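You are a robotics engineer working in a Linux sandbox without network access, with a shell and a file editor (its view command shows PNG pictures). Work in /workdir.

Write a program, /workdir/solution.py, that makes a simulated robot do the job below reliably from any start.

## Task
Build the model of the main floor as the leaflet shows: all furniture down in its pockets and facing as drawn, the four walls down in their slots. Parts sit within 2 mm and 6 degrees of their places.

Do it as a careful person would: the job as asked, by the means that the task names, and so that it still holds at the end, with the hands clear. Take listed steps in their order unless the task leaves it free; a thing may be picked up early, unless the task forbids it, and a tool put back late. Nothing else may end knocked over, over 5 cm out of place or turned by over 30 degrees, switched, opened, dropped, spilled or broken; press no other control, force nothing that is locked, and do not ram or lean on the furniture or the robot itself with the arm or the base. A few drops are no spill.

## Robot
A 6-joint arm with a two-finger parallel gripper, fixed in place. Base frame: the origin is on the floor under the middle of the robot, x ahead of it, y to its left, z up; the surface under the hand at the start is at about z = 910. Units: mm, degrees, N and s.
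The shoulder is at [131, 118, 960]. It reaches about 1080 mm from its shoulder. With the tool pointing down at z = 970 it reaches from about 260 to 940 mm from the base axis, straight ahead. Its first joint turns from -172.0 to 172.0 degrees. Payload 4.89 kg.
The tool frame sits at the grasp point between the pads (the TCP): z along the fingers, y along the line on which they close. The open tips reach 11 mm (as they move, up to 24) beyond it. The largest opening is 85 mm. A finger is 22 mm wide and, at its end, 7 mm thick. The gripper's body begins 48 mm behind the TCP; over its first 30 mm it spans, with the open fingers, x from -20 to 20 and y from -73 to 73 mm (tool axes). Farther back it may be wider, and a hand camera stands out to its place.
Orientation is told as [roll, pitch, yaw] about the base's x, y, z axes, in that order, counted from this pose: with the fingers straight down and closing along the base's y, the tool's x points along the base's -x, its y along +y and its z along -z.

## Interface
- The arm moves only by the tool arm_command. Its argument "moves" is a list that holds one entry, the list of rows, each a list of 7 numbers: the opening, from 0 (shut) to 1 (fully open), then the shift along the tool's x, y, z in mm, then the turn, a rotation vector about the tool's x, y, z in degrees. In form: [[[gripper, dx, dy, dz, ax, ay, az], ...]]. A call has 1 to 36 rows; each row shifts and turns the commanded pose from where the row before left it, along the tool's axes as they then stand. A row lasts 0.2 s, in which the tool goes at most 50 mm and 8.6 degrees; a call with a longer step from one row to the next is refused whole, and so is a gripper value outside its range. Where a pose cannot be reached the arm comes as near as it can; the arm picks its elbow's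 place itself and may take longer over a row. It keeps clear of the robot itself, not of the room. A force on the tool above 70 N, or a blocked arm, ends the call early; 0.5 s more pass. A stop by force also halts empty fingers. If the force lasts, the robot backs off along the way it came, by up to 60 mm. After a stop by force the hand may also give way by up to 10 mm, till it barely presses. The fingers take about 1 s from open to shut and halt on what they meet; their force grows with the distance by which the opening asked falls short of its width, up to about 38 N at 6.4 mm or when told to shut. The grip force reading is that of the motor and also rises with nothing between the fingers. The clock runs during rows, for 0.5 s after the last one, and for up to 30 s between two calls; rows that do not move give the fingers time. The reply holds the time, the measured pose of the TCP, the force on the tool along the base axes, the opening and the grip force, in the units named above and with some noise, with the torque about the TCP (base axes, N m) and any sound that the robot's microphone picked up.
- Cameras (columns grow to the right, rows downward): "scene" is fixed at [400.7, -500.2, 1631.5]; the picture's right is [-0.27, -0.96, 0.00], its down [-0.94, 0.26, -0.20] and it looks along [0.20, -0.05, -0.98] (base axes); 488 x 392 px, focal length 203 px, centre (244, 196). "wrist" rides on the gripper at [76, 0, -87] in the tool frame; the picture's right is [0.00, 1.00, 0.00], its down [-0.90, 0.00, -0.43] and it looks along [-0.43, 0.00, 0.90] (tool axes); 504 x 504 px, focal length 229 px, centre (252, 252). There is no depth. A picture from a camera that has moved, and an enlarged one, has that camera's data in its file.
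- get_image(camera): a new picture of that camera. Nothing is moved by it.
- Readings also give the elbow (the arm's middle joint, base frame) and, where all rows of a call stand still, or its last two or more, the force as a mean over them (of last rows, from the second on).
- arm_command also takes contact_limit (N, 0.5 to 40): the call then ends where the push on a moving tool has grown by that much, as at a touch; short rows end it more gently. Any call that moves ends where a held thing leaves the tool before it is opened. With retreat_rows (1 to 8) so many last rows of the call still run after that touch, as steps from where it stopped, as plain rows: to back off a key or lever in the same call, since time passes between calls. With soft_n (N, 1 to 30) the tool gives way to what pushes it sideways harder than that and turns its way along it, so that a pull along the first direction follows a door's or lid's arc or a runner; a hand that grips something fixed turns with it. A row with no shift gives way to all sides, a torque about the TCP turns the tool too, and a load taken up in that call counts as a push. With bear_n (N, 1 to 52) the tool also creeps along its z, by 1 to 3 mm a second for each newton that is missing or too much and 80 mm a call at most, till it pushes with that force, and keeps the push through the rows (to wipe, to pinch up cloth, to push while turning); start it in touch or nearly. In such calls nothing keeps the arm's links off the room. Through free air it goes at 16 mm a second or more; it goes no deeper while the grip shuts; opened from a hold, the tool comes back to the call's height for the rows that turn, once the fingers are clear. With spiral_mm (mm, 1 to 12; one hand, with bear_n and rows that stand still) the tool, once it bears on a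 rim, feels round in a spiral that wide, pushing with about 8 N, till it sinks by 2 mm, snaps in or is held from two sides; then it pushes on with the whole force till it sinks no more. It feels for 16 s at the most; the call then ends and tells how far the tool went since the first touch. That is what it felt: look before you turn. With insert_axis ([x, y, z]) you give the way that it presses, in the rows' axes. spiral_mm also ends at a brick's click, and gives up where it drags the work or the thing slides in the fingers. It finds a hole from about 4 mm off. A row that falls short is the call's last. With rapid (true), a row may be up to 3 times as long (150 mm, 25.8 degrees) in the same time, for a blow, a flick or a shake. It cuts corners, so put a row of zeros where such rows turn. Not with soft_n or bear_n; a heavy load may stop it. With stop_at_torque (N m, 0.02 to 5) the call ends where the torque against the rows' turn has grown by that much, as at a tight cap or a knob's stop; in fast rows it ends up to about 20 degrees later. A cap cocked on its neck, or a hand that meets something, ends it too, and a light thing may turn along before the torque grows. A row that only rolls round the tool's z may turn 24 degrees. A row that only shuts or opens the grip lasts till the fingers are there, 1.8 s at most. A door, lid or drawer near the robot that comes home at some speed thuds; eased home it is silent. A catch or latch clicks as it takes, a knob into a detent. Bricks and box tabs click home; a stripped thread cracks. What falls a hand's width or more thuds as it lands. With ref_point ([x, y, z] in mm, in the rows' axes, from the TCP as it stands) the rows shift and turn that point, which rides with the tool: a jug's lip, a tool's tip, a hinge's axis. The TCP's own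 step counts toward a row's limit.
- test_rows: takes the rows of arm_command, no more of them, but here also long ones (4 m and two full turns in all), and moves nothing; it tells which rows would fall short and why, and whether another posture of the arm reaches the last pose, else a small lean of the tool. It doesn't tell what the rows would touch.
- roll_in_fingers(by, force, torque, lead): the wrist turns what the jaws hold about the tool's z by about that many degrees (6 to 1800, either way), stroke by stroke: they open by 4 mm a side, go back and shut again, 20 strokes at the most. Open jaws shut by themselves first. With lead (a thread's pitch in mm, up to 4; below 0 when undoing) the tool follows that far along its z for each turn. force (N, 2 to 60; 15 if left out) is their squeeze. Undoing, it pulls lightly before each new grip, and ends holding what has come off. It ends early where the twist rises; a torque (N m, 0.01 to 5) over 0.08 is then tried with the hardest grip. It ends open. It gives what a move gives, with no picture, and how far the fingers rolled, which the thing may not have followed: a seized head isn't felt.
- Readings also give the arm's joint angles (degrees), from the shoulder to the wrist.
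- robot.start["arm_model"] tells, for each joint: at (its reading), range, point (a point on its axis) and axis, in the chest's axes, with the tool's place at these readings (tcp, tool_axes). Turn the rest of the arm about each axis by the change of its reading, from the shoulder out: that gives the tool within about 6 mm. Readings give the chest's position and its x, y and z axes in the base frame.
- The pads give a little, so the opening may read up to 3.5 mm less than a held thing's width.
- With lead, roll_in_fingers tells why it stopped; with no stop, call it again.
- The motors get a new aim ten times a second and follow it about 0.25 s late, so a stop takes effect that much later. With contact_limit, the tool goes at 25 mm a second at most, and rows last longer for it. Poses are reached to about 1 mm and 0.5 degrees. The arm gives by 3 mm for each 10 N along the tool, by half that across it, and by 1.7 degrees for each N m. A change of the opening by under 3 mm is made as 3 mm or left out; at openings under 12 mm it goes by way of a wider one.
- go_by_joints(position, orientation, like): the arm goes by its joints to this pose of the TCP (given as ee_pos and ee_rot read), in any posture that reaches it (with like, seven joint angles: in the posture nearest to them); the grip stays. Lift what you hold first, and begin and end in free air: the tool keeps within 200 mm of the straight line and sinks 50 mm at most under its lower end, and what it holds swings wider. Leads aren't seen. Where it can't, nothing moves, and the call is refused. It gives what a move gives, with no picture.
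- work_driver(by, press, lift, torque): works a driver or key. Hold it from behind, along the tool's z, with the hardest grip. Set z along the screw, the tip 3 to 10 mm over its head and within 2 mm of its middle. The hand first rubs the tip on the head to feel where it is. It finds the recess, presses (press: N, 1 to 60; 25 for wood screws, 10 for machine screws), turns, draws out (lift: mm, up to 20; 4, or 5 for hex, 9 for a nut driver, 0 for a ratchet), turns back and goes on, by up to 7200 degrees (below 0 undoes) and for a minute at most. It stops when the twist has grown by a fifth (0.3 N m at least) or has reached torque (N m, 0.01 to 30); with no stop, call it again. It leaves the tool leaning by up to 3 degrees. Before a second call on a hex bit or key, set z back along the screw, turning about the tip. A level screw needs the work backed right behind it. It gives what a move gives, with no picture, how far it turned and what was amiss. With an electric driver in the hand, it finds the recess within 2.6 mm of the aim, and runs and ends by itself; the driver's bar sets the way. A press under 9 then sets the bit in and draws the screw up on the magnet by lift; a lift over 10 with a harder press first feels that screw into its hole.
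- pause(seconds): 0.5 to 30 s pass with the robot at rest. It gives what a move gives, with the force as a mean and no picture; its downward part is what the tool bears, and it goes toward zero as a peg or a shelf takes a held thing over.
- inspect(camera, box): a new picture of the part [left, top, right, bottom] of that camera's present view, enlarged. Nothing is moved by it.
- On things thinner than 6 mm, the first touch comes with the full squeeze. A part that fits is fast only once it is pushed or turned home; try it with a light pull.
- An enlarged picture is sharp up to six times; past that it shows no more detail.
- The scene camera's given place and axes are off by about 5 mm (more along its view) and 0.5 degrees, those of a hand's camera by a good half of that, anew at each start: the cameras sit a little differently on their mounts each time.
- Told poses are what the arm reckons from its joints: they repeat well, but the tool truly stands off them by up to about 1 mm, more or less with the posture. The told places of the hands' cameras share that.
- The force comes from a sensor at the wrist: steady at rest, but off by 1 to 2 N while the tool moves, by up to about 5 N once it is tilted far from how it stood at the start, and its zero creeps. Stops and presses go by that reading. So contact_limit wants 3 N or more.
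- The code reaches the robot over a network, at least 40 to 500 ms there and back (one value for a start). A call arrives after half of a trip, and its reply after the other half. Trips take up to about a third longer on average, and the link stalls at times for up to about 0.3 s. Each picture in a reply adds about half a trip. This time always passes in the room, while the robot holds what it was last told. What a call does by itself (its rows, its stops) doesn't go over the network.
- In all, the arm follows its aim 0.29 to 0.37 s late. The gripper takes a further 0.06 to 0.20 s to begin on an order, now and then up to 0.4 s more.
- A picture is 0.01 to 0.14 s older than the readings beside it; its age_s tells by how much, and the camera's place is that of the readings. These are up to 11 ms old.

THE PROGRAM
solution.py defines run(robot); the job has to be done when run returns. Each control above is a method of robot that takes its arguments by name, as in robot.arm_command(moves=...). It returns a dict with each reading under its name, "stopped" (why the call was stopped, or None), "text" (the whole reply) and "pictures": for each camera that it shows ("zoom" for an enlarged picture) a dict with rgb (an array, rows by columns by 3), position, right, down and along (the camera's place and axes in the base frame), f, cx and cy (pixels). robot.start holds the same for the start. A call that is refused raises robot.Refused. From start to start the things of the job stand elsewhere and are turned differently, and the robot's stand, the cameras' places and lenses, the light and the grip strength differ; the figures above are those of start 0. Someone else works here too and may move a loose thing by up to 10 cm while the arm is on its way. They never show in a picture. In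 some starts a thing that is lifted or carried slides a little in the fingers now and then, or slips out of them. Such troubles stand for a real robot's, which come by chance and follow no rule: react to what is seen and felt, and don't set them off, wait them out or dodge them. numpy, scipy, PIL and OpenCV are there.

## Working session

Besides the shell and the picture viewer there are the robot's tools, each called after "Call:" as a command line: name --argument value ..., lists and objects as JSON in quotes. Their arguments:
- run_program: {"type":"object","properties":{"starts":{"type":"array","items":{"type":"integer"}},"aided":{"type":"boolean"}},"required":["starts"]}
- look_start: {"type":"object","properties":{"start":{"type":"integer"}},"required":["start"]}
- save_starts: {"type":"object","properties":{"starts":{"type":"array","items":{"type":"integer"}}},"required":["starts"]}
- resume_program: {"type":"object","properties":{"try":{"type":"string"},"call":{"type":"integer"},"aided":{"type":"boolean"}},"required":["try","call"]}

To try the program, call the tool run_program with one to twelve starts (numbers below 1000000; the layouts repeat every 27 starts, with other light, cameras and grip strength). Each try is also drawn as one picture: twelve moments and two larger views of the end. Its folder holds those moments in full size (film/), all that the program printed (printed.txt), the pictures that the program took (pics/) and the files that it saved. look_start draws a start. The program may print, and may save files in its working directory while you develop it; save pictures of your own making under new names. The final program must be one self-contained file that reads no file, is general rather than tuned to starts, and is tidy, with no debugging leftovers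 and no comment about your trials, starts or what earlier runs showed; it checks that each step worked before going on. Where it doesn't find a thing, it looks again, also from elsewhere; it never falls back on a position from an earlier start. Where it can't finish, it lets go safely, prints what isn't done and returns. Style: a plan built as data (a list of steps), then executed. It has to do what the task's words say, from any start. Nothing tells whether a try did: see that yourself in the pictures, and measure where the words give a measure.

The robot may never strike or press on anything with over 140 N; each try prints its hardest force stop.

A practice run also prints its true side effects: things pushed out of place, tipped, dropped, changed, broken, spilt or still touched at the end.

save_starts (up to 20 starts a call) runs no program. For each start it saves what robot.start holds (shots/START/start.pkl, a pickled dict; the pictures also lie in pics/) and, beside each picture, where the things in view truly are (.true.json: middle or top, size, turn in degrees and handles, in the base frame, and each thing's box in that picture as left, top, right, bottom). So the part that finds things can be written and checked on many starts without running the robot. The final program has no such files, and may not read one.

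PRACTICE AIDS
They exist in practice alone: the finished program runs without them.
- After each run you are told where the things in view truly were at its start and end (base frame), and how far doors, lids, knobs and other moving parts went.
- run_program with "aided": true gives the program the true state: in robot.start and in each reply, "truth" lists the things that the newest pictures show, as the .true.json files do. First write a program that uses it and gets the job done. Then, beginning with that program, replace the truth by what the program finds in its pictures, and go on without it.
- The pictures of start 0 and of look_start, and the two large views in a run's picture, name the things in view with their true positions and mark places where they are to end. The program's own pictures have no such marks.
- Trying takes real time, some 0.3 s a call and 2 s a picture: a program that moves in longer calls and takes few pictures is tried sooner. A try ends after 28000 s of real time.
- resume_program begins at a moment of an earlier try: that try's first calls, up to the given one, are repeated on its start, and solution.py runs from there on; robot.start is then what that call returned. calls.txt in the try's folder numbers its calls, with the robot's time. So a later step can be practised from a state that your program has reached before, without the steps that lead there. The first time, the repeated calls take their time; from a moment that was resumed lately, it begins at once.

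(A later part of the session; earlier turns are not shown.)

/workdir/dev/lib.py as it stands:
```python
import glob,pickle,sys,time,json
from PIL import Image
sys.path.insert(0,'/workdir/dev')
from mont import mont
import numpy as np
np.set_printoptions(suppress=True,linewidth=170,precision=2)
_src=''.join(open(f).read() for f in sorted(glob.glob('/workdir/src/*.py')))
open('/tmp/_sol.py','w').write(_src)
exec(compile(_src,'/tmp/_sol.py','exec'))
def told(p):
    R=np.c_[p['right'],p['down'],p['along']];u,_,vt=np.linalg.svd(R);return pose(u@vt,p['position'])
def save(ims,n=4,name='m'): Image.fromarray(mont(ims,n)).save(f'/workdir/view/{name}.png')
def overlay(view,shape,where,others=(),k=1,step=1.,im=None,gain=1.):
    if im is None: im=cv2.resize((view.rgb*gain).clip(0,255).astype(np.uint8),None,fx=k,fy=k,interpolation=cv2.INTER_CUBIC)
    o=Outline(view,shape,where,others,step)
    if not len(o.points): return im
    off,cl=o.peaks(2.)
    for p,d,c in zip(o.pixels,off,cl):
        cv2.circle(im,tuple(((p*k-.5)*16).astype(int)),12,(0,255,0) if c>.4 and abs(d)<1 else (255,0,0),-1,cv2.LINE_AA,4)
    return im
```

```bash
cd /workdir && cat src/60_arm.py src/70_hand.py src/80_room.py
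```

```text
# ------------------------------------------------- the arm and what it may hit

SHOULDER = np.array([60.0, 0.0, 960.0])
UPPER_ARM, FOREARM, SIDE, WRIST, HAND = 425.0, 392.2, 134.0, 100.0, 242.0
JOINT_RANGE = np.array([(-107, -28, 9, -55, 22, -172), (110, 108, 155, 215, 158, 172)])
JOINT_SWEEP = np.array([11.0, 11.0, 7.0, 4.5, 4.0, 1.6])    # mm that a degree sweeps, roughly
DOWN = pose(np.diag([-1.0, 1.0, -1.0]))
LENS = shift(76, 0, -87.5)
WIDEST = 85.2


def about_axis(degrees, radius, z):
    return (SHOULDER + radius * heading(degrees)) * (1, 1, 0) + z * Z


def joints_for(tools):
    """Joint angles (elbow up) for tool poses; NaN where one is out of reach."""
    x, z = tools[..., :3, 0], tools[..., :3, 2]
    wrist = tools[..., :3, 3] - HAND * z - SHOULDER
    with np.errstate(invalid="ignore"):
        q1 = np.arctan2(wrist[..., 1], wrist[..., 0]) - np.arcsin(SIDE / norm(wrist[..., :2], axis=-1))
        out = np.stack([np.cos(q1), np.sin(q1), 0 * q1], -1)
        pitch = np.arctan2(-(z * out).sum(-1), -z[..., 2])
        link = np.cos(pitch)[..., None] * out - np.sin(pitch)[..., None] * Z
        r, h = ((wrist - WRIST * link) * out).sum(-1), (wrist - WRIST * link)[..., 2]
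        q3 = np.arccos((r * r + h * h - UPPER_ARM ** 2 - FOREARM ** 2) / (2 * UPPER_ARM * FOREARM))
        q2 = np.arctan2(r, h) - np.arctan2(FOREARM * np.sin(q3), UPPER_ARM + FOREARM * np.cos(q3))
        q5 = np.arccos((z * np.cross(Z, out)).sum(-1))
        q6 = np.arctan2((np.cross(x, link) * z).sum(-1), -(link * x).sum(-1))
    return np.degrees(np.stack([q1, q2, q3, q2 + q3 - pitch, q5, q6], -1))


def within_range(joints):
    """Whether the joints allow these angles, and the elbow keeps off the robot's body behind the shoulder."""
    q1, q2, q3 = joints.T[:3]
    off_body = (q2 > np.interp(q1, (-95, -82, 30, 60), (-8, -28, -28, -11))) & ((q1 > -84) | (q2 + q3 > 72))
    return off_body & ((joints >= JOINT_RANGE[0]) & (joints <= JOINT_RANGE[1])).all(-1)


def arm_at(joints):
    """For rows of joint angles: the tool's poses, and balls (x, y, z, radius) that cover the links."""
    q1, q2, q3, q4, q5, q6 = np.radians(np.atleast_2d(joints)).T[..., None]
    out, side, pitch = np.cos(q1) * X + np.sin(q1) * Y, np.cos(q1) * Y - np.sin(q1) * X, q2 + q3 - q4
    elbow = SHOULDER + UPPER_ARM * (np.sin(q2) * out + np.cos(q2) * Z)
    cuff = elbow + FOREARM * (np.sin(q2 + q3) * out + np.cos(q2 + q3) * Z)
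    link = np.cos(pitch) * out - np.sin(pitch) * Z
    wrist = cuff + SIDE * side + WRIST * link
    z = np.cos(q5) * side - np.sin(q5) * (np.sin(pitch) * out + np.cos(pitch) * Z)
    x = -np.cos(q6) * link - np.sin(q6) * np.cross(z, link)
    tools = np.tile(np.eye(4), (len(z), 1, 1))
    tools[:, :3] = np.stack([x, np.cross(z, x), z, wrist + HAND * z], -1)
    links = [(SHOULDER + 110 * side, SHOULDER + 162 * side, 60, 2),
             (SHOULDER + 138 * side, elbow + 138 * side, 52, 11), (elbow + 27 * side, elbow + 147 * side, 59, 4),
             (elbow + 7 * side, cuff + 7 * side, 43, 16), (cuff - 13 * side, cuff + SIDE * side, 45, 6),
             (cuff + SIDE * side, wrist + 10 * link, 45, 5), (wrist - 20 * z, wrist + 110 * z, 44, 6)]
    balls = [np.c_[a + t * (b - a), np.full(len(z), radius)]
             for a, b, radius, count in links for t in np.linspace(0, 1, count)]
    return tools, np.stack(balls, 1)


def tip_reach(opening):
    """How far the finger tips reach beyond the TCP."""
    return np.sqrt(57.5 ** 2 - (opening / 2 - 5.7) ** 2) - 33


@functools.cache
def hand_shape(opening):
    """The gripper in the tool's frame. The first four pieces are the pads and their backs."""
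    y, tip = opening / 2, tip_reach(opening)
    knuckle, low = 55 + 7 * opening / WIDEST, -63 - 24 * (opening / WIDEST) ** 2
    finger = [(11, y, y + 7, tip - 37.5, tip), (8, y + 7, y + 13.5, tip - 37.5, tip - 7),
              (14, y + 1, y + 31, tip - 56, tip - 37.5), (19.5, y + 1.5, y + 14, tip - 56, tip - 39),
              (14, y + 20, (y + 25 + knuckle) / 2 + 7, min(low, tip - 66), tip - 47),
              (14, 30, knuckle + 7, -92, min(low + 8, tip - 66)), (19.5, 0, y + 8, -80, min(tip - 56, -46))]
    pieces = [box(-half, half, *sorted((s * y0, s * y1)), z0, z1, BLACK)
              for half, y0, y1, z0, z1 in finger for s in (-1, 1)]
    return Shape(*pieces, box(-30, 30, -44, 44, -100, -68, BLACK), post(0, 0, 39, -145, -78, BLACK),
                 box(-54, -30, -20, 20, -126, -80, BLACK), box(30, 70, -12, 12, -132, -104, BLACK),
                 box(64, 100, -18, 18, -120, -86, BLACK))


@functools.cache
def balls_of(shape, margin=0.0, first=0):
    """Balls (x, y, z, radius) that fill a shape's solid pieces, from this one on."""
    balls = []
    for kind, lo, hi in list(zip(shape.kind, shape.lo, shape.hi))[first:]:
        radius = min((hi - lo).min() / 2, 12.0)
        if kind == HOLE or radius < 0.8:
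            continue
        step = max(1.7 * radius, 6.0)
        middles = lattice(*[np.linspace(a + radius, b - radius, int(np.ceil((b - a - 2 * radius) / step)) + 1)
                            for a, b in zip(lo, hi)])
        if kind == POST:
            axis, room = (lo + hi)[:2] / 2, (hi[0] - lo[0]) / 2 - radius
            away = middles[:, :2] - axis
            middles[:, :2] = axis + unit(away) * np.minimum(norm(away, axis=1), room)[:, None]
        else:
            balls += [[*corner, margin] for corner in lattice(*zip(lo, hi))]
        balls += [[*middle, radius + margin] for middle in middles]
    return np.array(balls)


def carried(tools, balls):
    """Balls that ride on each of these poses."""
    middles = balls[:, :3] @ tools[:, :3, :3].transpose(0, 2, 1) + tools[:, None, :3, 3]
    return np.dstack([middles, np.broadcast_to(balls[:, 3], middles.shape[:2])])


def room_for(balls, bodies, enough=40.0):
    """For each set of balls, its least distance from the bodies, if that is less than enough."""
    least = np.full(len(balls), enough)
    owner, flat = np.repeat(np.arange(len(balls)), balls.shape[1]), balls.reshape(-1, 4)
    lowest, highest = flat[:, :3] - flat[:, 3:] - enough, flat[:, :3] + flat[:, 3:] + enough
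    for shape, where in bodies:
        corners = apply(where, shape.corners)
        near = np.flatnonzero(lowest[:, 2] < corners[:, 2].max())
        near = near[((lowest[near] < corners.max(0)) & (highest[near] > corners.min(0))).all(1)]
        if len(near):
            distance = shape.distance(apply(inv(where), flat[near, :3])) - flat[near, 3]
            np.minimum.at(least, owner[near], distance)
    return least


@dataclass
class Space:
    """The bodies (shape, pose) among which the arm moves, with this opening and load (shape, pose in the tool)."""
    bodies: list
    opening: float
    load: tuple = None

    def room(self, joints):
        """For rows of joint angles: the clearance, below zero for a clash, and the hand's lowest height."""
        joints = np.atleast_2d(joints)
        allowed = within_range(joints)
        tools, links = arm_at(np.nan_to_num(joints))
        hand = carried(tools, balls_of(hand_shape(round(self.opening)), 1.0))
        if self.load:
            hand = np.hstack([hand, carried(tools @ self.load[1], balls_of(self.load[0]))])
        room = np.minimum(room_for(np.hstack([links[:, 2:], hand]), self.bodies),
                          4 * room_for(links[:, :2], self.bodies))
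        own = norm(hand[:, ::5, None, :3] - links[:, None, 4:31:2, :3], axis=3) - links[:, None, 4:31:2, 3]
        allowed &= own.min((1, 2)) > 35
        return np.where(allowed, room, -99.0), (hand[..., 2] - hand[..., 3]).min(1)

    def room_along(self, *tools):
        """The least clearance on straight lines through these tool poses."""
        joints = joints_for(np.array(straight(tools, 9.0)))
        if not within_range(joints).all() or abs(np.diff(joints, axis=0)).max(initial=0) > 20:
            return -99.0
        return self.room(joints)[0].min()

    def route(self, start, goal, cruise):
        """Joint angles along a free way, above the cruise height where it can be; None if there is none."""
        ends = np.array([start, goal])
        tools = arm_at(ends)[0]
        inward = unit((SHOULDER - tools[:, :3, 3]) * (1, 1, 0))
        nodes = [start, goal]
        for tool, way in zip(tools, inward):
            for rise in (40, 90, 160, 260):
                lifted = joints_for(np.array([shift(*(rise * Z + back * way)) @ tool for back in range(0, 300, 20)]))
                nodes += list(lifted[within_range(lifted)][:1])
        nodes += [(q1, q2, 80, 80 + q2, 90, q6) for q1, *_, q6 in (*ends, ends.mean(0)) for q2 in (0, 18)]
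        nodes += list((ends[np.arange(40) % 2] + HALTON[:40] * (8, 9, 16, 20, 16, 25) - (0, 7, 0, 0, 0, 0)))
        nodes = np.array(nodes)
        room = self.room(nodes)[0]
        keep = (room > 4) | (np.arange(len(nodes)) < 2)
        nodes, room = nodes[keep], room[keep]
        cost = norm((nodes[:, None] - nodes) * JOINT_SWEEP, axis=2) + 30
        legs = {}
        for _ in range(150):
            total, before = csgraph.dijkstra(cost, indices=1, return_predecessors=True)
            if total[0] > 1e6:
                return None
            way = [0]
            while way[-1] != 1:
                way.append(before[way[-1]])
            unchecked = [leg for leg in zip(way, way[1:]) if leg not in legs]
            if not unchecked:
                return np.vstack([legs[leg] for leg in zip(way, way[1:])])
            for a, b in unchecked:
                joints = np.linspace(nodes[a], nodes[b], int(cost[a, b] / 10))
                clear, lowest = self.room(joints)
                run = norm(np.diff(arm_at(joints)[0][:, :2, 3], axis=0), axis=1)
                cost[a, b] += 3 * run @ (lowest[1:] < cruise) + 2 * np.maximum(20 - clear, 0).sum()
                cost[a, b] = cost[b, a] = 1e7 if clear.min() < min(4, room[a], room[b]) - 0.5 else cost[a, b]
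                legs[a, b], legs[b, a] = joints, joints[::-1]
        return None


def straight(tools, step):
    """Poses on straight lines through these, at most step mm and 0.17 step degrees apart."""
    poses = [tools[0]]
    for a, b in zip(tools, tools[1:]):
        distance, angle = gap(a, b)
        count = max(int(np.ceil(max(distance, angle / 0.17) / step)), 1)
        poses += [blend(a, b, (i + 1) / count) for i in range(count)]
    return poses


# ------------------------------------------------------ driving the robot

class Trouble(Exception):
    """Something did not go as it should."""


def camera_of(picture):
    u, _, v = np.linalg.svd(np.c_[picture["right"], picture["down"], picture["along"]])
    return pose(u @ v, picture["position"])


class Hand:
    """The robot, moved by poses in the base frame."""

    def __init__(self, robot):
        self.robot, self.reply = robot, robot.start
        self.aim, self.asked = self.tool, WIDEST    # the commanded pose, as well as it is known, and opening
        self.lens = inv(self.tool) @ camera_of(robot.start["pictures"]["wrist"])
        self.focal = robot.start["pictures"]["wrist"]["f"]
        self.mount = np.eye(4)      # the camera's true pose, seen from its told pose

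    @property
    def tool(self):
        rotation = Rotation.from_euler("xyz", self.reply["ee_rot"], degrees=True).as_matrix()
        return pose(rotation, self.reply["ee_pos"]) @ DOWN

    @property
    def joints(self):
        return joints_for(self.tool)

    @property
    def opening(self):
        return float(np.clip(self.reply["opening"], 0, WIDEST))

    def send(self, rows, **options):
        grip = float(np.clip(self.asked / WIDEST, 0, 1))
        try:
            self.reply = self.robot.arm_command(moves=[[[grip, *map(float, row)] for row in rows]], **options)
        except self.robot.Refused as refusal:
            raise Trouble(f"a move was refused: {refusal}") from None
        return self.reply["stopped"]

    def follow(self, tools, **options):
        """Goes through these poses, a row for each, and comes to rest. Returns why it stopped, if it did."""
        aims = [self.aim, *tools, tools[-1], tools[-1]]
        rows = [to_vector(inv(a) @ b) for a, b in zip(aims, aims[1:])]
        for first in range(0, len(rows), 36):
            stopped = self.send(rows[first:first + 36], **options)
            if stopped or gap(self.tool, aims[min(first + 36, len(rows))])[0] > 15:
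                self.aim = self.tool
                return stopped or "the arm fell short"
        self.aim = blend(tools[-1], self.tool, min(0.5 + gap(aims[0], tools[-1])[0] / 200, 1))
        return None

    def line(self, *tools, step=12.0, **options):
        return self.follow(straight([self.aim, *tools], step)[1:], **options)

    def travel(self, joints, space):
        """Follows a route, the more slowly the less room it has."""
        tools, pace = arm_at(joints)[0], np.clip(1.2 * space.room(joints)[0], 14, 46)
        rows = [self.aim]
        for tool, following, step in zip(tools, tools[1:], ndimage.minimum_filter1d(pace, 7)):
            distance, angle = gap(rows[-1], following)
            if max(distance, angle / 0.17) > step:
                rows.append(tool)
        return self.follow(straight([*rows, tools[-1]], 47)[1:])

    def feel_in(self):
        """Feels round in a spiral, pushing lightly downward, till the load sinks into its hole."""
        self.send([np.zeros(6)] * 3, bear_n=9, spiral_mm=3, insert_axis=(-self.tool[2, :3]).tolist())
        self.aim = self.tool

    def grip(self, opening):
        self.asked = opening
        self.send([np.zeros(6)])
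        return self.opening

    def picture(self, target, radius):
        """A view from the hand's camera, enlarged to so many mm around the target."""
        x, y, depth = apply(inv(self.tool @ self.lens @ self.mount), target)
        half = float(np.clip(self.focal * radius * norm((x, y, depth)) / depth ** 2, 42, 251))
        u, v = np.clip(252 + self.focal * np.array([x, y]) / depth, half, 504 - half).tolist()
        picture = self.robot.inspect(camera="wrist", box=[u - half, v - half, u + half, v + half])["pictures"]["zoom"]
        fingers = Shape(*hand_shape(round(self.opening)).grown(1.2)[:14])
        return View(picture, camera_of(picture) @ self.mount, [(fingers, self.tool)])


# ------------------------------------------------ what stands on the table

@dataclass(eq=False)
class Thing:
    kind: Kind
    pose: np.ndarray
    step: Step = None       # the step by which it is built in
    rest: "Thing" = None    # the rest in which it was found
    view: View = None       # a close view from above that is yet to be used
    measured: bool = False  # whether it was examined since it last may have moved

    @property
    def body(self):
        return self.kind.shape, self.pose

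    @property
    def centre(self):
        return apply(self.pose, self.kind.shape.centre)


def slab(towards, near, top):
    """A body that begins so far from the arm's first axis, in this direction."""
    return Shape(box(near, 1600, -1500, 1500, 600, top, STONE)), flat_pose(*SHOULDER[:2], 0, towards)


class Workplace:
    """The hand, what is known of the things around it, and the ways to look at them."""

    def __init__(self, robot):
        self.hand, self.things, self.level = Hand(robot), [], TABLE_HEIGHT
        self.edge = 0.0, 400.0      # direction and distance of the table's near edge
        self.unseen = []            # space that may hold things not yet found
        self.load = self.grasp = None       # the part in the fingers, and how it is held
        eye = robot.start["pictures"]["scene"]["position"]
        self.scene_camera = Shape(box(-40, 40, -40, 40, -30, 60, BLACK)), shift(*eye)

    @property
    def table(self):
        return slab(*self.edge, self.level)

    def bodies(self, *but):
        return [thing.body for thing in self.things if thing not in but]

    def near(self, point, *but):
        """The bodies that may hide or touch something at this point."""
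        return [thing.body for thing in self.things
                if thing not in but and norm(thing.centre - point) < thing.kind.shape.radius + 190]

    def space(self):
        bodies = [self.table, self.scene_camera, *self.unseen, *self.bodies(self.load)]
        load = self.load and (self.load.kind.shape, inv(self.grasp.tool))
        return Space(bodies, max(self.hand.opening, self.hand.asked), load)

    def go(self, tool):
        space = self.space()
        joints = space.route(self.hand.joints, joints_for(tool), self.level + WALL_HEIGHT + 20)
        stopped = "there is no free way" if joints is None else self.hand.travel(joints, space)
        self.check_load()
        if stopped:
            raise Trouble(f"the arm did not get there: {stopped}")

    def carry(self, *tools, **options):
        self.hand.line(*tools, **options)
        self.check_load()

    def check_load(self):
        if self.load:
            self.load.pose = self.hand.tool @ inv(self.grasp.tool)
            if self.hand.opening < self.grasp.width / 2:
                raise Trouble("it slipped out of the fingers")

    def viewpoints(self, target, distance, slant, azimuths, roll=180, points=None, blockers=()):
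        """Tool poses, best first, from which the camera sees the points at a target about as wished."""
        a, b, c, d, e, f = HALTON.T
        slants, aside = np.clip(slant + 55 * b ** 3, 0, 62), 180 * a ** 3
        distances = distance * 1.7 ** (0.6 * c ** 3 + 0.4 * c ** 4)
        angles = np.c_[np.resize(azimuths, len(a)) + aside, 180 - slants, roll * d]
        sight = Rotation.from_euler("ZYZ", angles, degrees=True)
        tools = np.tile(np.eye(4), (len(a), 1, 1))
        tools[:, :3, :3] = (sight * Rotation.from_euler("YX", np.c_[8 + 8 * e, 12 * f], degrees=True)).as_matrix()
        eyes = target - distances[:, None] * sight.apply(Z)
        tools[:, :3, 3] = eyes - tools[:, :3, :3] @ self.hand.lens[:3, 3]
        joints = joints_for(tools)
        cost = (((slants - slant) / 12) ** 2 + (np.log(distances / distance) / 0.25) ** 2 + (aside / 25) ** 2
                + norm((joints - self.hand.joints) * JOINT_SWEEP, axis=1) / 400 + 3 * (1 + tools[:, 2, 2]))
        reachable = np.flatnonzero(within_range(joints))
        order, space, chosen = reachable[np.argsort(cost[reachable])], self.space(), []
        for first in range(0, len(order), 40):
            batch = order[first:first + 40]
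            for i in batch[space.room(joints[batch])[0] > 15]:
                chosen.append((cost[i] + (0 if points is None else 25 * hidden(points, eyes[i], blockers)), i))
            if chosen and min(chosen)[0] < cost[batch[-1]]:
                break
        return [tools[i] for _, i in sorted(chosen)]

    def look(self, target, radius, *wishes, **more):
        """Goes where the target can be seen, and takes a picture of so many mm around it."""
        for tool in self.viewpoints(target, *wishes, **more)[:4]:
            with contextlib.suppress(Trouble):
                self.go(tool)
                return self.hand.picture(target, radius)
        raise Trouble("there is no place to look from")

    def looks(self, wishes):
        """The views for as many of these wishes as can be met."""
        views = []
        for wish in wishes:
            with contextlib.suppress(Trouble):
                views.append(self.look(*wish))
        return views
```

```bash
cd /workdir && cat src/81_survey.py src/82_transfer.py
```

```text
ALL_ROUND = tuple(range(0, 360, 30))
BASE_VIEWS = ((0, 8), (90, 8), (-90, 8), (160, 10), (20, 45), (-80, 45))    # azimuth and slant


class Surveyor(Workplace):
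    """Finds the table, the base, the leaflet and the parts, and finds again what has moved."""

    def __init__(self, robot):
        super().__init__(robot)
        self.base = None
        self.mistaken = []      # sightings that a closer look did not bear out

    def survey(self):
        bearings = (-45, 0, 45)
        self.unseen = [slab(b, near, self.level + height) for b in bearings
                       for near, height in ((560, LEAFLET_HEIGHT), (330, WALL_HEIGHT))]
        scene = self.hand.robot.start["pictures"]["scene"]
        scene = View(scene, camera_of(scene))
        self.find_base(scene, self.looks((about_axis(b, 620, self.level), 2000, 540, 33, [b], 10) for b in bearings))
        self.find_edge()
        self.find_leaflet(scene)
        self.unseen = [slab(*self.edge, self.level + WALL_HEIGHT)]
        for attempt in range(3):
            self.sweep(attempt)
            if not self.missing():
                break
        self.unseen = []

    @property
    def ahead(self):
        return bearing(self.base.centre - SHOULDER)

    def find_edge(self):
        self.edge = self.ahead, 200.0
        view = self.look(about_axis(self.ahead, 360, self.level), 2000, 400, 0, [self.ahead], 10)
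        towards, distance, clear = spot_edge(view, self.ahead)
        if clear > 0.3:
            self.edge = towards, distance - 4

    def find_leaflet(self, scene):
        """Finds the leaflet, which stands taller than all else, and measures it with the hand's camera."""
        score, where = spot_leaflet(scene, self.ahead, self.level)
        guesses = [apply(where, LEAFLET.shape.centre)] if score > 0.6 else []
        guesses += [about_axis(self.ahead + aside, 1000, self.level + 130) for aside in (20, -20, 0, 40, -40)]
        for guess in guesses:
            for view in self.looks([(guess, 420, 560, 58, [bearing(guess - SHOULDER)], 10)]):
                score, where = spot_leaflet(view, self.ahead, self.level)
                if score > 0.6:
                    match = align([view], LEAFLET.shape, where, (4, 4, 1, 0, 0, 1), step=8, frame=shift(*where[:3, 3]))
                    self.things.append(Thing(LEAFLET, match.pose))
                    return
        raise Trouble("the leaflet was not found")

    def find_base(self, scene, views):
        """Finds the base in wide views, then measures it and the camera's mount from close by."""
        proposals = Chart([scene, *views], flat_pose(400, 0, self.level, 0), (550, 900), 7).proposals(BASE)[:4]
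        matches = [align(views, BASE.shape, where, (10, 10, 3, 0, 0, 3), step=5) for where in proposals]
        for match in sorted(matches, key=lambda match: -match.evidence()):
            middle = apply(match.pose, BASE_TOP * Z)
            ahead = bearing(middle - SHOULDER)
            close = self.looks((middle, 190, 370, slant, [ahead + azimuth], 10) for azimuth, slant in BASE_VIEWS)
            if len(close) >= 3:
                where = align(close, BASE.shape, match.pose, (5, 5, 2, 0, 0, 1.5), step=4).pose
                mount, where, support = calibrate(close, where)
                if support > 0.55:
                    self.hand.mount, self.level, self.base = self.hand.mount @ mount, where[2, 3], Thing(BASE, where)
                    self.things.append(self.base)
                    return
        raise Trouble("the base was not found")

    def track_base(self, views, at, *but):
        """Corrects the base's pose, and that of what is built in, by views of a point of it."""
        others = self.near(at, self.base, *but)
        match = align(views, BASE.shape, self.base.pose, (1.5, 1.5, 1, 0.1, 0.1, 0.4), others, shift(*at), step=2)
        if match.support > 0.45:
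            self.move_base(match.pose)
        return match.support > 0.45 or match.count < 60

    def survey_base(self):
        """Views of the base with what is built in, by which it is found anew if it has moved."""
        before, centre = self.base.pose, self.base.centre
        views = self.looks((centre, 250, 400, 12, [self.ahead + azimuth]) for azimuth in (0, 120, 240))
        if self.track_base(views, centre):
            return views
        for where in Chart(views, shift(*before[:3, 3]), (150, 150), 4).proposals(BASE)[:4]:
            self.move_base(align(views, BASE.shape, where, (6, 6, 1, 0, 0, 2), step=4).pose)
            if self.track_base(views, self.base.centre):
                return views
        self.move_base(before)
        raise Trouble("the base was not found again")

    def move_base(self, where):
        change = where @ inv(self.base.pose)
        for thing in self.things:
            if thing.step or thing is self.base:
                thing.pose = change @ thing.pose

    def over_base(self, point):
        return BASE.shape.distance(apply(inv(self.base.pose), [point]) * (1, 1, 0) + Z)[0] < 0

    def missing(self):
        """The kinds of the parts whose places are not known; a family goes by its first kind."""
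        count = collections.Counter(family(step.kind)[0] for step in PLAN)
        return list((count - collections.Counter(family(thing.kind)[0] for thing in self.things)).elements())

    def sweep(self, attempt, fallen=False):
        """Looks over the whole table for the missing parts; each attempt looks from other places."""
        ahead, span, wishes = self.ahead, 55 + 7 * attempt, []
        for ring, out in enumerate(np.array([470, 700, 930]) + (0, 70, -50)[attempt % 3]):
            for aside in spaced(-span, span, np.degrees(310 / out))[::(-1) ** ring]:
                wishes.append((about_axis(ahead + aside, out, self.level), 230, 410, 12 * attempt, ALL_ROUND))
        self.search(self.looks(wishes), shift(*about_axis(ahead, 650, 0)) @ turn(Z, ahead), (500, 950), fallen)

    def search_around(self, point, reach, fallen):
        """Looks for the missing parts within reach of a point."""
        spot, outward = np.r_[point[:2], self.level], bearing(point - SHOULDER)
        views = self.looks((spot, reach + 20, 230 + reach, 15, [outward + azimuth]) for azimuth in (0, 120, 240))
        self.search(views, shift(*point[:2]), (reach + 30, reach + 30), fallen)

    def search(self, views, frame, half, fallen):
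        """Adds the missing parts that these views show: walls first, since they hide the rest."""
        charts = {floor: Chart(views, shift(z=self.level + floor) @ frame, half, 2.5)
                  for floor in ((0, BASE_TOP) if fallen else (0,))}

        @functools.cache
        def proposals(kind, way_up, floor):
            return (where for where in charts[floor].proposals(kind, way_up)
                    if self.over_base(where[:3, 3]) == bool(floor) and self.has_room(kind, where))

        furniture = list(dict.fromkeys(step.kind for step in PLAN if not step.kind.rest))
        upright = [[(kind, 0) for kind in kinds] for kinds in ([MIRROR_WALL], [WIDE_WALL], furniture)]
        lying = [[(kind, way_up) for kind in furniture for way_up in range(1, len(stances(kind)))]] if fallen else []
        for group in upright + lying:
            sightings = []
            for least in (0.55, 0.45, 0.4):
                for (kind, way_up), floor in itertools.product(group, charts):
                    count = self.missing().count(kind)
                    sightings += [self.sighting(views, kind, where, fallen)
                                  for where in itertools.islice(proposals(kind, way_up, floor), count and count + 1)]
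                for score, thing in sorted(sightings, key=lambda sighting: -sighting[0]):
                    if score > least and family(thing.kind)[0] in self.missing() and self.has_room(thing.kind, thing.pose):
                        self.things += [thing, thing.rest] if thing.rest else [thing]

    def has_room(self, kind, where):
        centre = apply(where, kind.shape.centre)
        return not (clashes(kind.shape, where, self.near(centre)) or any(
            thing.kind in family(kind) and norm(thing.centre - centre) < 6 for thing in self.mistaken))

    def sighting(self, views, kind, where, fallen):
        """A proposal fitted to the views, and how well it agrees with them in edges and colours."""
        thing = Thing(kind, where)
        others = self.near(thing.centre)
        own_rest = [(kind.rest.shape, where @ inv(kind.stance))] if kind.rest else []
        views = best_views(views, kind.shape, where, others, 3)
        spread = (2, 2, 2, 5, 5, 5) if fallen else (2, 2, 0.3, 0, 0, 100 / max(kind.shape.radius, 25))
        match = self.identify(views, thing, spread, others + own_rest, 15)
        if kind.rest:
            thing.rest = Thing(thing.kind.rest, thing.pose @ inv(kind.stance))
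        return likelihood(views, thing.kind.shape, match, others + own_rest), thing

    def identify(self, views, thing, spread, others, fineness):
        """Fits a thing to the views, trying the kinds and facings that could be taken for it."""
        step, built = thing.kind.shape.radius / fineness, [other.kind for other in self.things if other.step]
        best = first = align(views, *thing.body, spread, others, step=step)
        thing.pose, bar = first.pose, first.evidence() + 0.04 * abs(first.evidence()) + 2
        if first.support < 0.22:
            return first
        kinds = [thing.kind, *(kind for kind in family(thing.kind) if kind not in (thing.kind, *built))]
        turns = [(kind, turn_about(hub * Y, Z, angle)) for kind in kinds for angle in (0, *kind.alike) for hub in kind.hubs]
        for kind, turned in turns[len(thing.kind.hubs):]:
            match = align(views, kind.shape, first.pose @ turned, np.minimum(spread, 3), others, step=step)
            if match.evidence() > bar:
                thing.kind, thing.pose, best, bar = kind, match.pose, match, match.evidence()
        return best

    def examine(self, thing):
        """Measures a part from close by. If it is not there, it is searched for nearby."""
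        shape, centre = thing.kind.shape, thing.centre
        sight = dict(points=apply(thing.pose, shape.edges(shape.radius / 3)[0]), blockers=self.near(centre, thing))
        radius, distance = max(1.25 * shape.radius, 50), 190 + 0.7 * shape.radius
        faces = [bearing(thing.pose[:, 1]) + angle for angle in (-20, 20, 160, 200)]
        views = [self.look(centre, radius, distance, 42, faces, **sight),
                 thing.view or self.look(centre, radius, distance, 10, ALL_ROUND, **sight)]
        if self.over_base(centre):
            self.track_base(views, centre, thing)
        others, thing.view = self.near(centre, thing), None
        for spread in ((2, 2, 2, 1.5, 1.5, 3), (5, 5, 5, 6, 6, 8)):
            thing.measured = self.identify(views, thing, spread, others, 25).support > 0.52
            if thing.measured:
                return
        self.mistaken.append(thing)
        self.lose(thing)

    def lose(self, thing, fallen=False):
        """Forgets a part's place and looks for it there, ever more widely."""
        self.things.remove(thing)
        if thing.rest and norm(thing.rest.centre - thing.centre) < 70 and not fallen:
            self.things.remove(thing.rest)
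        for reach, lying in ((130, fallen), (250, True)):
            if family(thing.kind)[0] in self.missing():
                self.search_around(thing.centre, reach, lying)


# ------------------------------------------- how to take a part and set it down

@dataclass(eq=False)
class Grasp:
    tool: np.ndarray    # in the part's frame
    width: float
    cost: float = 0.0

    @property
    def pinch(self):
        """The frame, in the tool's, about which a held part slides and swings."""
        return shift(z=tip_reach(self.width) - 10)


def near_end(shape, tool):
    """The lower and upper corner at the camera's end of a wall, for this pose of the tool in the wall's frame."""
    ends = (shape.corners * (1, 0, 1))[[0, 1, 4, 5]].reshape(2, 2, 3)
    return max(ends, key=lambda end: end[1] @ tool[:3, 0])


def blindness(shape, tool):
    """The cost of not seeing a held wall's end, which tells how it lies in the fingers."""
    x, _, z = apply(inv(tool @ LENS), near_end(shape, tool)).T
    lower, upper = np.degrees(np.arctan2(x, z))
    return 6 if not -35 < upper < 14 else 0 if upper + 1 < lower < 17 else 2.5


@functools.cache
def grasps_of(kind):
    """Each grip of a kind from either side, at any lean and more or less deep; the plainest first."""
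    grasps = []
    for rank, (*point, axis, width) in enumerate(kind.grips):
        options = []
        for side, lean, short in itertools.product((-1, 1), range(-180, 180, 10), (0,) if kind.rest else (0, 5, 10)):
            along = apply(turn(axis, lean), -Z)
            tool = pose(np.c_[np.cross(side * axis, along), side * axis, along], point)
            cost = (lean / 30) ** 2 + short / 2 + (0 if kind is DINING else 0.4 * rank)
            tool = tool @ shift(z=10 - short - tip_reach(width))
            options.append(Grasp(tool, width, cost + (blindness(kind.shape, tool) if kind.rest else 0)))
        hands = carried(np.array([option.tool for option in options]), balls_of(hand_shape(width + 6)))
        grasps += itertools.compress(options, room_for(hands, [(kind.shape, pose())], 3.0) > 1.5)
    return sorted(grasps, key=lambda grasp: grasp.cost)


@dataclass(eq=False)
class Site:
    """A pose of a part, the bodies that carry it there, how deep it stands in them, and the bodies around."""
    shape: Shape
    where: np.ndarray
    supports: list
    depth: float
    bodies: list
    twist: float = 0.0      # by which the closing fingers are to turn the part

    def berth(self, grasp):
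        """The free ways to and from this site for a grasp; None if there are none."""
        turned = turn_about(apply(self.where @ grasp.tool, grasp.pinch[:3, 3]), Z, self.twist) @ self.where
        tool, around = turned @ grasp.tool, [*self.bodies, *self.supports]
        joints = joints_for(tool)
        if not within_range(joints) or tool[2, 2] > -0.3 or abs(tool[2, 1]) > 0.35:
            return None
        closed = Space(around, grasp.width).room(joints)[0][0]
        if closed < 0.8:
            return None
        slack = np.tan(np.radians(abs(self.twist))) * (22 + grasp.width / 3)
        openings = np.minimum(grasp.width + slack + np.array([18, 12, 7]), WIDEST)
        empties = [Space([*around, (self.shape, self.where)], opening) for opening in openings]
        rooms = [empty.room(joints)[0][0] for empty in empties]
        best = np.argmax(np.minimum(rooms, 3.5))
        if rooms[best] < 0.8:
            return None
        least = min(closed - 0.3, rooms[best] - 0.3, 1.5)
        clear = self.way_in(tool, empties[best], least)
        lift = None if clear is None else self.way_out(tool, grasp, least)
        if lift is None:
            return None
        cost = 4 / (min(closed, rooms[best]) + 0.5) + max(30 - joints[2], 0) / 10 + abs(self.twist) / 6 + 0.5 * best
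        covered = hidden(apply(self.where, self.shape.corners), (tool @ LENS)[:3, 3], self.bodies)
        return Berth(self, grasp, tool, openings[best], clear, lift, cost + 1.5 * covered + abs(joints[5]) / 400)

    def way_in(self, tool, empty, least):
        """A pose above the part from which the open hand can go straight to the grasp."""
        inward = unit((SHOULDER - tool[:3, 3]) * (1, 1, 0))
        inward -= tool[:3, 1] * (tool[:3, 1] @ inward)
        top, along = apply(self.where, self.shape.corners)[:, 2].max(), tool[:3, 2]
        rise = max(top + 14 - apply(tool, tip_reach(empty.opening) * Z)[2], 25)
        backs = (shift(*(way * min(rise / way[2], 90))) @ tool
                 for way in (unit(Z - along), -along, Z, unit(Z + 2 * inward)))
        return next((back for back in backs if empty.room_along(back) > 4 and empty.room_along(tool, back) > least),
                    None)

    def way_out(self, tool, grasp, least):
        """Poses that lift the part out of its seat and well clear of all around."""
        load, out = (self.shape, inv(grasp.tool)), shift(z=self.depth + 4) @ tool
        loaded = Space(self.bodies, grasp.width, load)
        raised = Space([*self.bodies, *self.supports], grasp.width, load)
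        inward = unit((SHOULDER - tool[:3, 3]) * (1, 1, 0))
        ends = [shift(*(rise * Z + back * inward)) @ out for back in (0, 20, 50) for rise in (22, 45, 70, 100, 135)]
        rooms = raised.room(joints_for(np.array(ends)))[0]
        for i in np.argsort(-np.minimum(rooms, 16), kind="stable")[:5]:
            if rooms[i] > 4 and loaded.room_along(tool, out, ends[i]) > least:
                return [out, ends[i]]
        return None


@dataclass(eq=False)
class Berth:
    """How the hand serves a site: open, it comes and goes by clear, and loaded by lift."""
    site: Site
    grasp: Grasp
    tool: np.ndarray
    opening: float
    clear: np.ndarray
    lift: list
    cost: float


def cheapest(berths):
    return min(filter(None, berths), key=lambda berth: berth.cost, default=None)


def best_transfer(kind, sources, targets, limit):
    """The cheapest berths at one of the sources and one of the targets that share a grasp, or None."""
    best = None
    for grasp in grasps_of(kind):
        if grasp.cost + 1.0 > limit:
            break
        start = next(filter(None, (site.berth(grasp) for site in sources
                                   if grasp.cost + abs(site.twist) / 6 + 1.0 < limit)), None)
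        end = start and cheapest(itertools.islice(filter(None, (site.berth(grasp) for site in targets)), 4))
        if end and grasp.cost + start.cost + end.cost < limit:
            best, limit = (start, end), grasp.cost + start.cost + end.cost
    return best
```

```bash
cd /workdir && cat runs/020_start0/full.txt | cut -c1-150; cat dev/post.py dev/show.py
```

```text
[51 p25 131s] search missing []
[0 p0 131s] survey edge [-45.22 254.  ] level 910.7 n=22 missing []
[51 p25 149s] examine 1 0.56/649 fridge [ 198. -650.  946.] yaw 140 up 1.00
[55 p27 150s] plan lean 0 w34 tw0 cost 0.0+0.6+0.5 
[70 p33 185s] examine 1 0.71/636 fridge off -0.4 0.9 -1.8 -0.6 -0.2 -0.3
[72 p34 193s] examine 1 0.64/953 range [1000. -171.  936.] yaw -150 up 1.00
[76 p36 194s] plan lean 30 w24 tw0 cost 1.4+0.8+1.6 
   [86 p39] in hand -1.0 0.1 1.1 -0.0 3.1 -0.3
[91 p42 257s] examine 1 0.67/781 range off 0.5 -0.0 0.4 -0.2 -0.1 0.1
[93 p43 264s] examine 1 0.86/534 sink counter [633. -54. 937.] yaw 160 up 1.00
[97 p45 265s] plan lean 10 w24 tw0 cost 0.1+0.5+1.0 
[112 p51 315s] examine 1 0.88/534 sink counter off -0.0 -0.4 0.2 0.2 0.0 0.0
[115 p52 324s] examine 1 0.81/509 island [949. -19. 932.] yaw 34 up 1.00
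[119 p54 325s] plan lean 10 w72 tw0 cost 0.1+1.0+0.7 
[135 p60 370s] examine 1 0.80/537 island off -0.0 0.1 -0.1 0.2 0.0 0.2
[137 p61 380s] examine 1 0.77/291 dining table [ 967. -256.  929.] yaw 115 up 1.00
[141 p63 383s] plan lean 20 w48 tw0 cost 0.4+0.5+0.6 
[157 p69 432s] examine 1 0.79/278 dining table off 0.4 0.3 -0.0 0.3 -0.0 -0.1
[159 p70 440s] examine 1 0.65/443 chair [ 674. -133.  931.] yaw -83 up 1.00
[163 p72 442s] plan lean 0 w20 tw0 cost 0.0+0.5+1.0 
[178 p78 493s] examine 1 0.78/326 chair off 0.3 -0.6 -0.1 -0.3 -0.2 0.1
[180 p79 503s] examine 1 0.76/470 chair [ 838. -147.  931.] yaw 153 up 1.00
[184 p81 505s] plan lean 10 w20 tw0 cost 0.1+0.7+1.1 
[198 p86 555s] feel_in stopped in row 3: it sank and bears agai
[202 p87 564s] examine 1 0.83/391 chair off -0.4 -0.6 0.2 -0.2 -0.1 -0.0
[204 p88 572s] examine 1 0.72/418 chair [ 281. -495.  932.] yaw -95 up 1.00
[208 p90 574s] plan lean 0 w20 tw0 cost 0.0+0.7+0.9 
[224 p96 630s] examine 1 0.78/369 chair off 0.0 -0.3 0.0 -0.1 0.0 0.8
[226 p97 637s] examine 1 0.71/467 chair [ 198. -794.  932.] yaw 90 up 1.00
[230 p99 637s] plan lean 0 w20 tw0 cost 0.0+0.7+0.6 
   [237 p100] in hand -1.4 0.2 2.4 -0.0 -10.2 -0.0
   [239 p101] in hand 2.3 -0.1 -3.9 -0.0 9.7 0.1
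   [241 p102] in hand -2.7 -0.2 3.6 0.1 -9.7 -0.1
chair: it cannot be set down there as it lies in the fingers
   [246 p104] in hand 4.7 -0.1 -5.6 0.1 4.5 -0.2
   [248 p105] in hand -2.5 0.2 2.9 -0.1 5.6 -0.0
[255 p108 740s] examine 1 0.75/479 chair [640. -32. 932.] yaw 80 up 1.00
[257 p109 741s] plan lean 0 w20 tw0 cost 0.0+0.5+0.6 
   [264 p110] in hand -1.5 -0.2 2.6 0.1 -9.9 -0.3
   [266 p111] in hand 1.6 0.2 -3.7 -0.0 9.8 -0.2
   [268 p112] in hand -2.1 -0.1 2.9 -0.1 -9.9 0.3
chair: it cannot be set down there as it lies in the fingers
   [273 p114] in hand 1.2 0.1 -3.2 -0.1 10.2 -0.1
[280 p117 827s] examine 1 0.75/479 chair [639. -33. 933.] yaw 80 up 1.00
[282 p118 827s] plan lean 1 w20 tw0 cost 0.0+0.5+0.6 
   [289 p119] in hand -1.2 0.0 2.6 0.0 -10.0 0.0
   [291 p120] in hand 1.8 0.1 -3.5 -0.0 9.7 -0.1
   [293 p121] in hand -2.0 -0.1 2.9 -0.0 -9.8 0.1
chair: it cannot be set down there as it lies in the fingers
   [298 p123] in hand 2.2 -0.2 -1.8 -0.0 9.6 -0.1
[305 p126 921s] examine 1 0.74/480 chair [639. -33. 932.] yaw 80 up 1.00
[307 p127 921s] plan lean 1 w20 tw0 cost 0.0+0.5+0.6 
   [312] STOP stopped in row 6: the held thing left the tool; the commanded pose is now the measured one [-0.2  1.2  1.4]
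chair: it slipped out of the fingers
[320 p131 972s] search missing []
[320 p131 992s] examine 1 0.76/408 chair [638. -37. 932.] yaw 80 up 1.00
[324 p133 993s] plan lean 0 w20 tw0 cost 0.0+0.5+0.6 
   [331 p134] in hand -1.0 -0.0 2.9 0.0 -10.6 -0.1
   [333 p135] in hand 1.3 -0.2 -3.5 0.0 9.7 0.0
   [335 p136] in hand -1.8 0.5 2.6 -0.1 -9.8 0.1
chair: it cannot be set down there as it lies in the fingers
   [339] STOP stopped in row 17: the held thing left the tool; the commanded pose is now the measured one [-1.7 -0.3  0.2]
[347 p141 1124s] search missing []
[347 p141 1144s] examine 1 0.66/568 chair [651.  64. 921.] yaw 87 up 0.00
[351 p143 1146s] plan lean 40 w20 tw0 cost 8.2+1.6+0.5 STAGE
chair: it is not where it was
[363 p149 1170s] search missing ['chair']
[369 p152 1224s] search missing []
[353 p144 1224s] examine 0 0.05/515 chair [657.  63. 917.] yaw 111 up 0.09
[369 p152 1246s] examine 1 0.77/613 chair [705.  35. 921.] yaw 81 up 0.00
[373 p154 1248s] plan lean 40 w20 tw0 cost 8.2+1.8+0.5 STAGE
   [380 p155] in hand -2.0 -0.1 0.5 -0.0 0.6 0.0
[385 p157 1285s] examine 1 0.72/502 chair [700.  31. 932.] yaw 0 up 1.00
[388 p158 1285s] plan lean 0 w20 tw0 cost 0.0+0.7+0.6 
   [395 p159] in hand -0.8 -0.0 4.4 0.0 -10.2 -0.1
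   [397 p160] in hand 0.7 0.1 -2.5 -0.0 9.9 0.1
   [399 p161] in hand -1.1 0.1 2.9 -0.0 -9.9 0.0
chair: it cannot be set down there as it lies in the fingers
   [404 p163] in hand 1.2 -0.2 -2.9 0.0 10.1 -0.0
[411 p166 1372s] examine 1 0.73/480 chair [640. -33. 932.] yaw 80 up 1.00
[413 p167 1380s] examine 1 0.73/341 lamp table [ 431. -649.  934.] yaw 36 up 1.00
[417 p169 1381s] plan lean 9 w18 tw0 cost 0.5+1.6+1.1 
[432 p175 1418s] examine 1 0.83/299 lamp table off 0.4 -0.3 -0.0 -0.2 0.0 0.1
[434 p176 1425s] examine 1 0.78/642 sofa [ 427. -840.  929.] yaw 179 up 1.00
[438 p178 1426s] plan lean 10 w34 tw0 cost 0.9+0.8+1.5 
   [443] STOP stopped in row 5: the held thing left the tool; the commanded pose is now the measured one [ 0.2 -0.2 -0.8]
sofa: it slipped out of the fingers
[451 p182 1469s] search missing []
[451 p182 1490s] examine 1 0.76/639 sofa [ 440. -841.  929.] yaw 178 up 1.00
[455 p184 1492s] plan lean 10 w34 tw0 cost 0.9+0.8+1.5 
[470 p190 1534s] examine 1 0.79/366 sofa off -0.0 -0.2 -0.5 -0.2 0.4 0.1
[472 p191 1546s] examine 1 0.65/590 coffee table [ 232. -419.  921.] yaw 17 up 1.00
[477 p193 1549s] plan lean 1 w36 tw0 cost 0.4+0.5+1.2 
[492 p199 1599s] examine 1 0.69/621 coffee table off -0.3 0.2 -0.1 -0.2 0.0 0.3
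[494 p200 1607s] examine 1 0.92/278 mirror wall [ 631. -630.  978.] yaw -157 up 1.00
[498 p202 1607s] plan lean 10 w6 tw0 cost 1.7+0.7+0.7 
[521 p212 1738s] examine 1 0.86/190 mirror wall off -0.2 -0.4 0.2 -0.4 -0.0 -0.0
[524 p213 1749s] examine 1 0.78/279 cupboard wall [ 825. -382.  977.] yaw -130 up 1.00
[528 p215 1750s] plan lean 20 w6 tw0 cost 0.4+0.8+1.1 
   [553 p226] in hand 0.6 -0.2 1.3 0.0 2.1 0.2
[570 p233 1965s] search missing ['wide window wall']
[576 p236 2017s] search missing ['wide window wall']
[561 p229 2017s] examine 0 0.39/357 wide window wall [ 706. -347.  974.] yaw -133 up 1.00
[576 p236 2038s] examine 1 0.93/296 wide window wall [ 794. -224.  978.] yaw -26 up 1.00
   BLOCKED cupboard wall wide window wall [ 794. -224.  978.] yaw -26 up 1.00
[580 p238 2043s] examine 1 0.77/294 three window wall [ 351. -620.  978.] yaw 142 up 1.00
   BLOCKED cupboard wall three window wall [ 351. -620.  978.] yaw 142 up 1.00
[632 p264 2238s] search missing ['wide window wall']
[685 p290 2440s] search missing ['wide window wall']
[685 p290 2441s] plan lean 0 w6 tw0 cost 0.0+0.5+0.5 
[708 p300 2558s] examine 1 0.90/262 wide window wall off -0.3 -0.2 -0.3 -0.2 0.2 -0.3
[710 p301 2559s] plan lean 0 w6 tw0 cost 0.0+0.6+0.5 
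[732 p311 2659s] examine 1 0.78/323 three window wall off 0.1 -0.4 -0.1 -0.1 0.1 0.0
[734 p312 2671s] review False ['chair', 'cupboard wall']
[740 p315 2684s] review False ['chair', 'cupboard wall']
[746 p318 2697s] review False ['chair', 'cupboard wall']
Not done: the chair of step 3 is not in its place.
Not done: the cupboard wall of step 5 is not in its place.
# post-mortem helpers: load(run dir) -> log, Builder with the final things
exec(open('/workdir/dev/lib.py').read())
KINDS={s.kind.name:s.kind for s in PLAN}|{'base':BASE,'leaflet':LEAFLET}
def tool_of(p): return pose(Rotation.from_euler('xyz',p['ee_rot'],degrees=True).as_matrix(),p['ee_pos'])@DOWN
def mkview(p,mount=np.eye(4)): return View(p,told(p)@mount,[(Shape(*hand_shape(round(min(p['opening'],85))).grown(1.2)[:14]),tool_of(p))])
def mortem(d):
    log,truth,start,mount,things=pickle.load(open(glob.glob(f'/workdir/runs/{d}*/log.pkl')[0],'rb'))[:5]
    for p in log: p['rgb']=cv2.imdecode(p['rgb'],1)
    T=[]
    for n,w in things:
        if n=='wall rest': T.append(Thing(last.kind.rest,w));last.rest=T[-1]
        else: T.append(Thing(KINDS[n],w));last=T[-1]
    return log,start,mount,T
exec(open('/workdir/dev/post.py').read())
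log,start,mount,T=mortem(sys.argv[1]);n=int(sys.argv[2]);size=int(sys.argv[3]);ims=[]
for i in map(int,sys.argv[4:]):
    im=cv2.resize(log[i]['rgb'],(size,size),interpolation=cv2.INTER_AREA);cv2.putText(im,f"p{i} c{log[i]['call']}",(4,14),0,.5,(255,255,0),1);ims.append(im)
save(ims,n)
```

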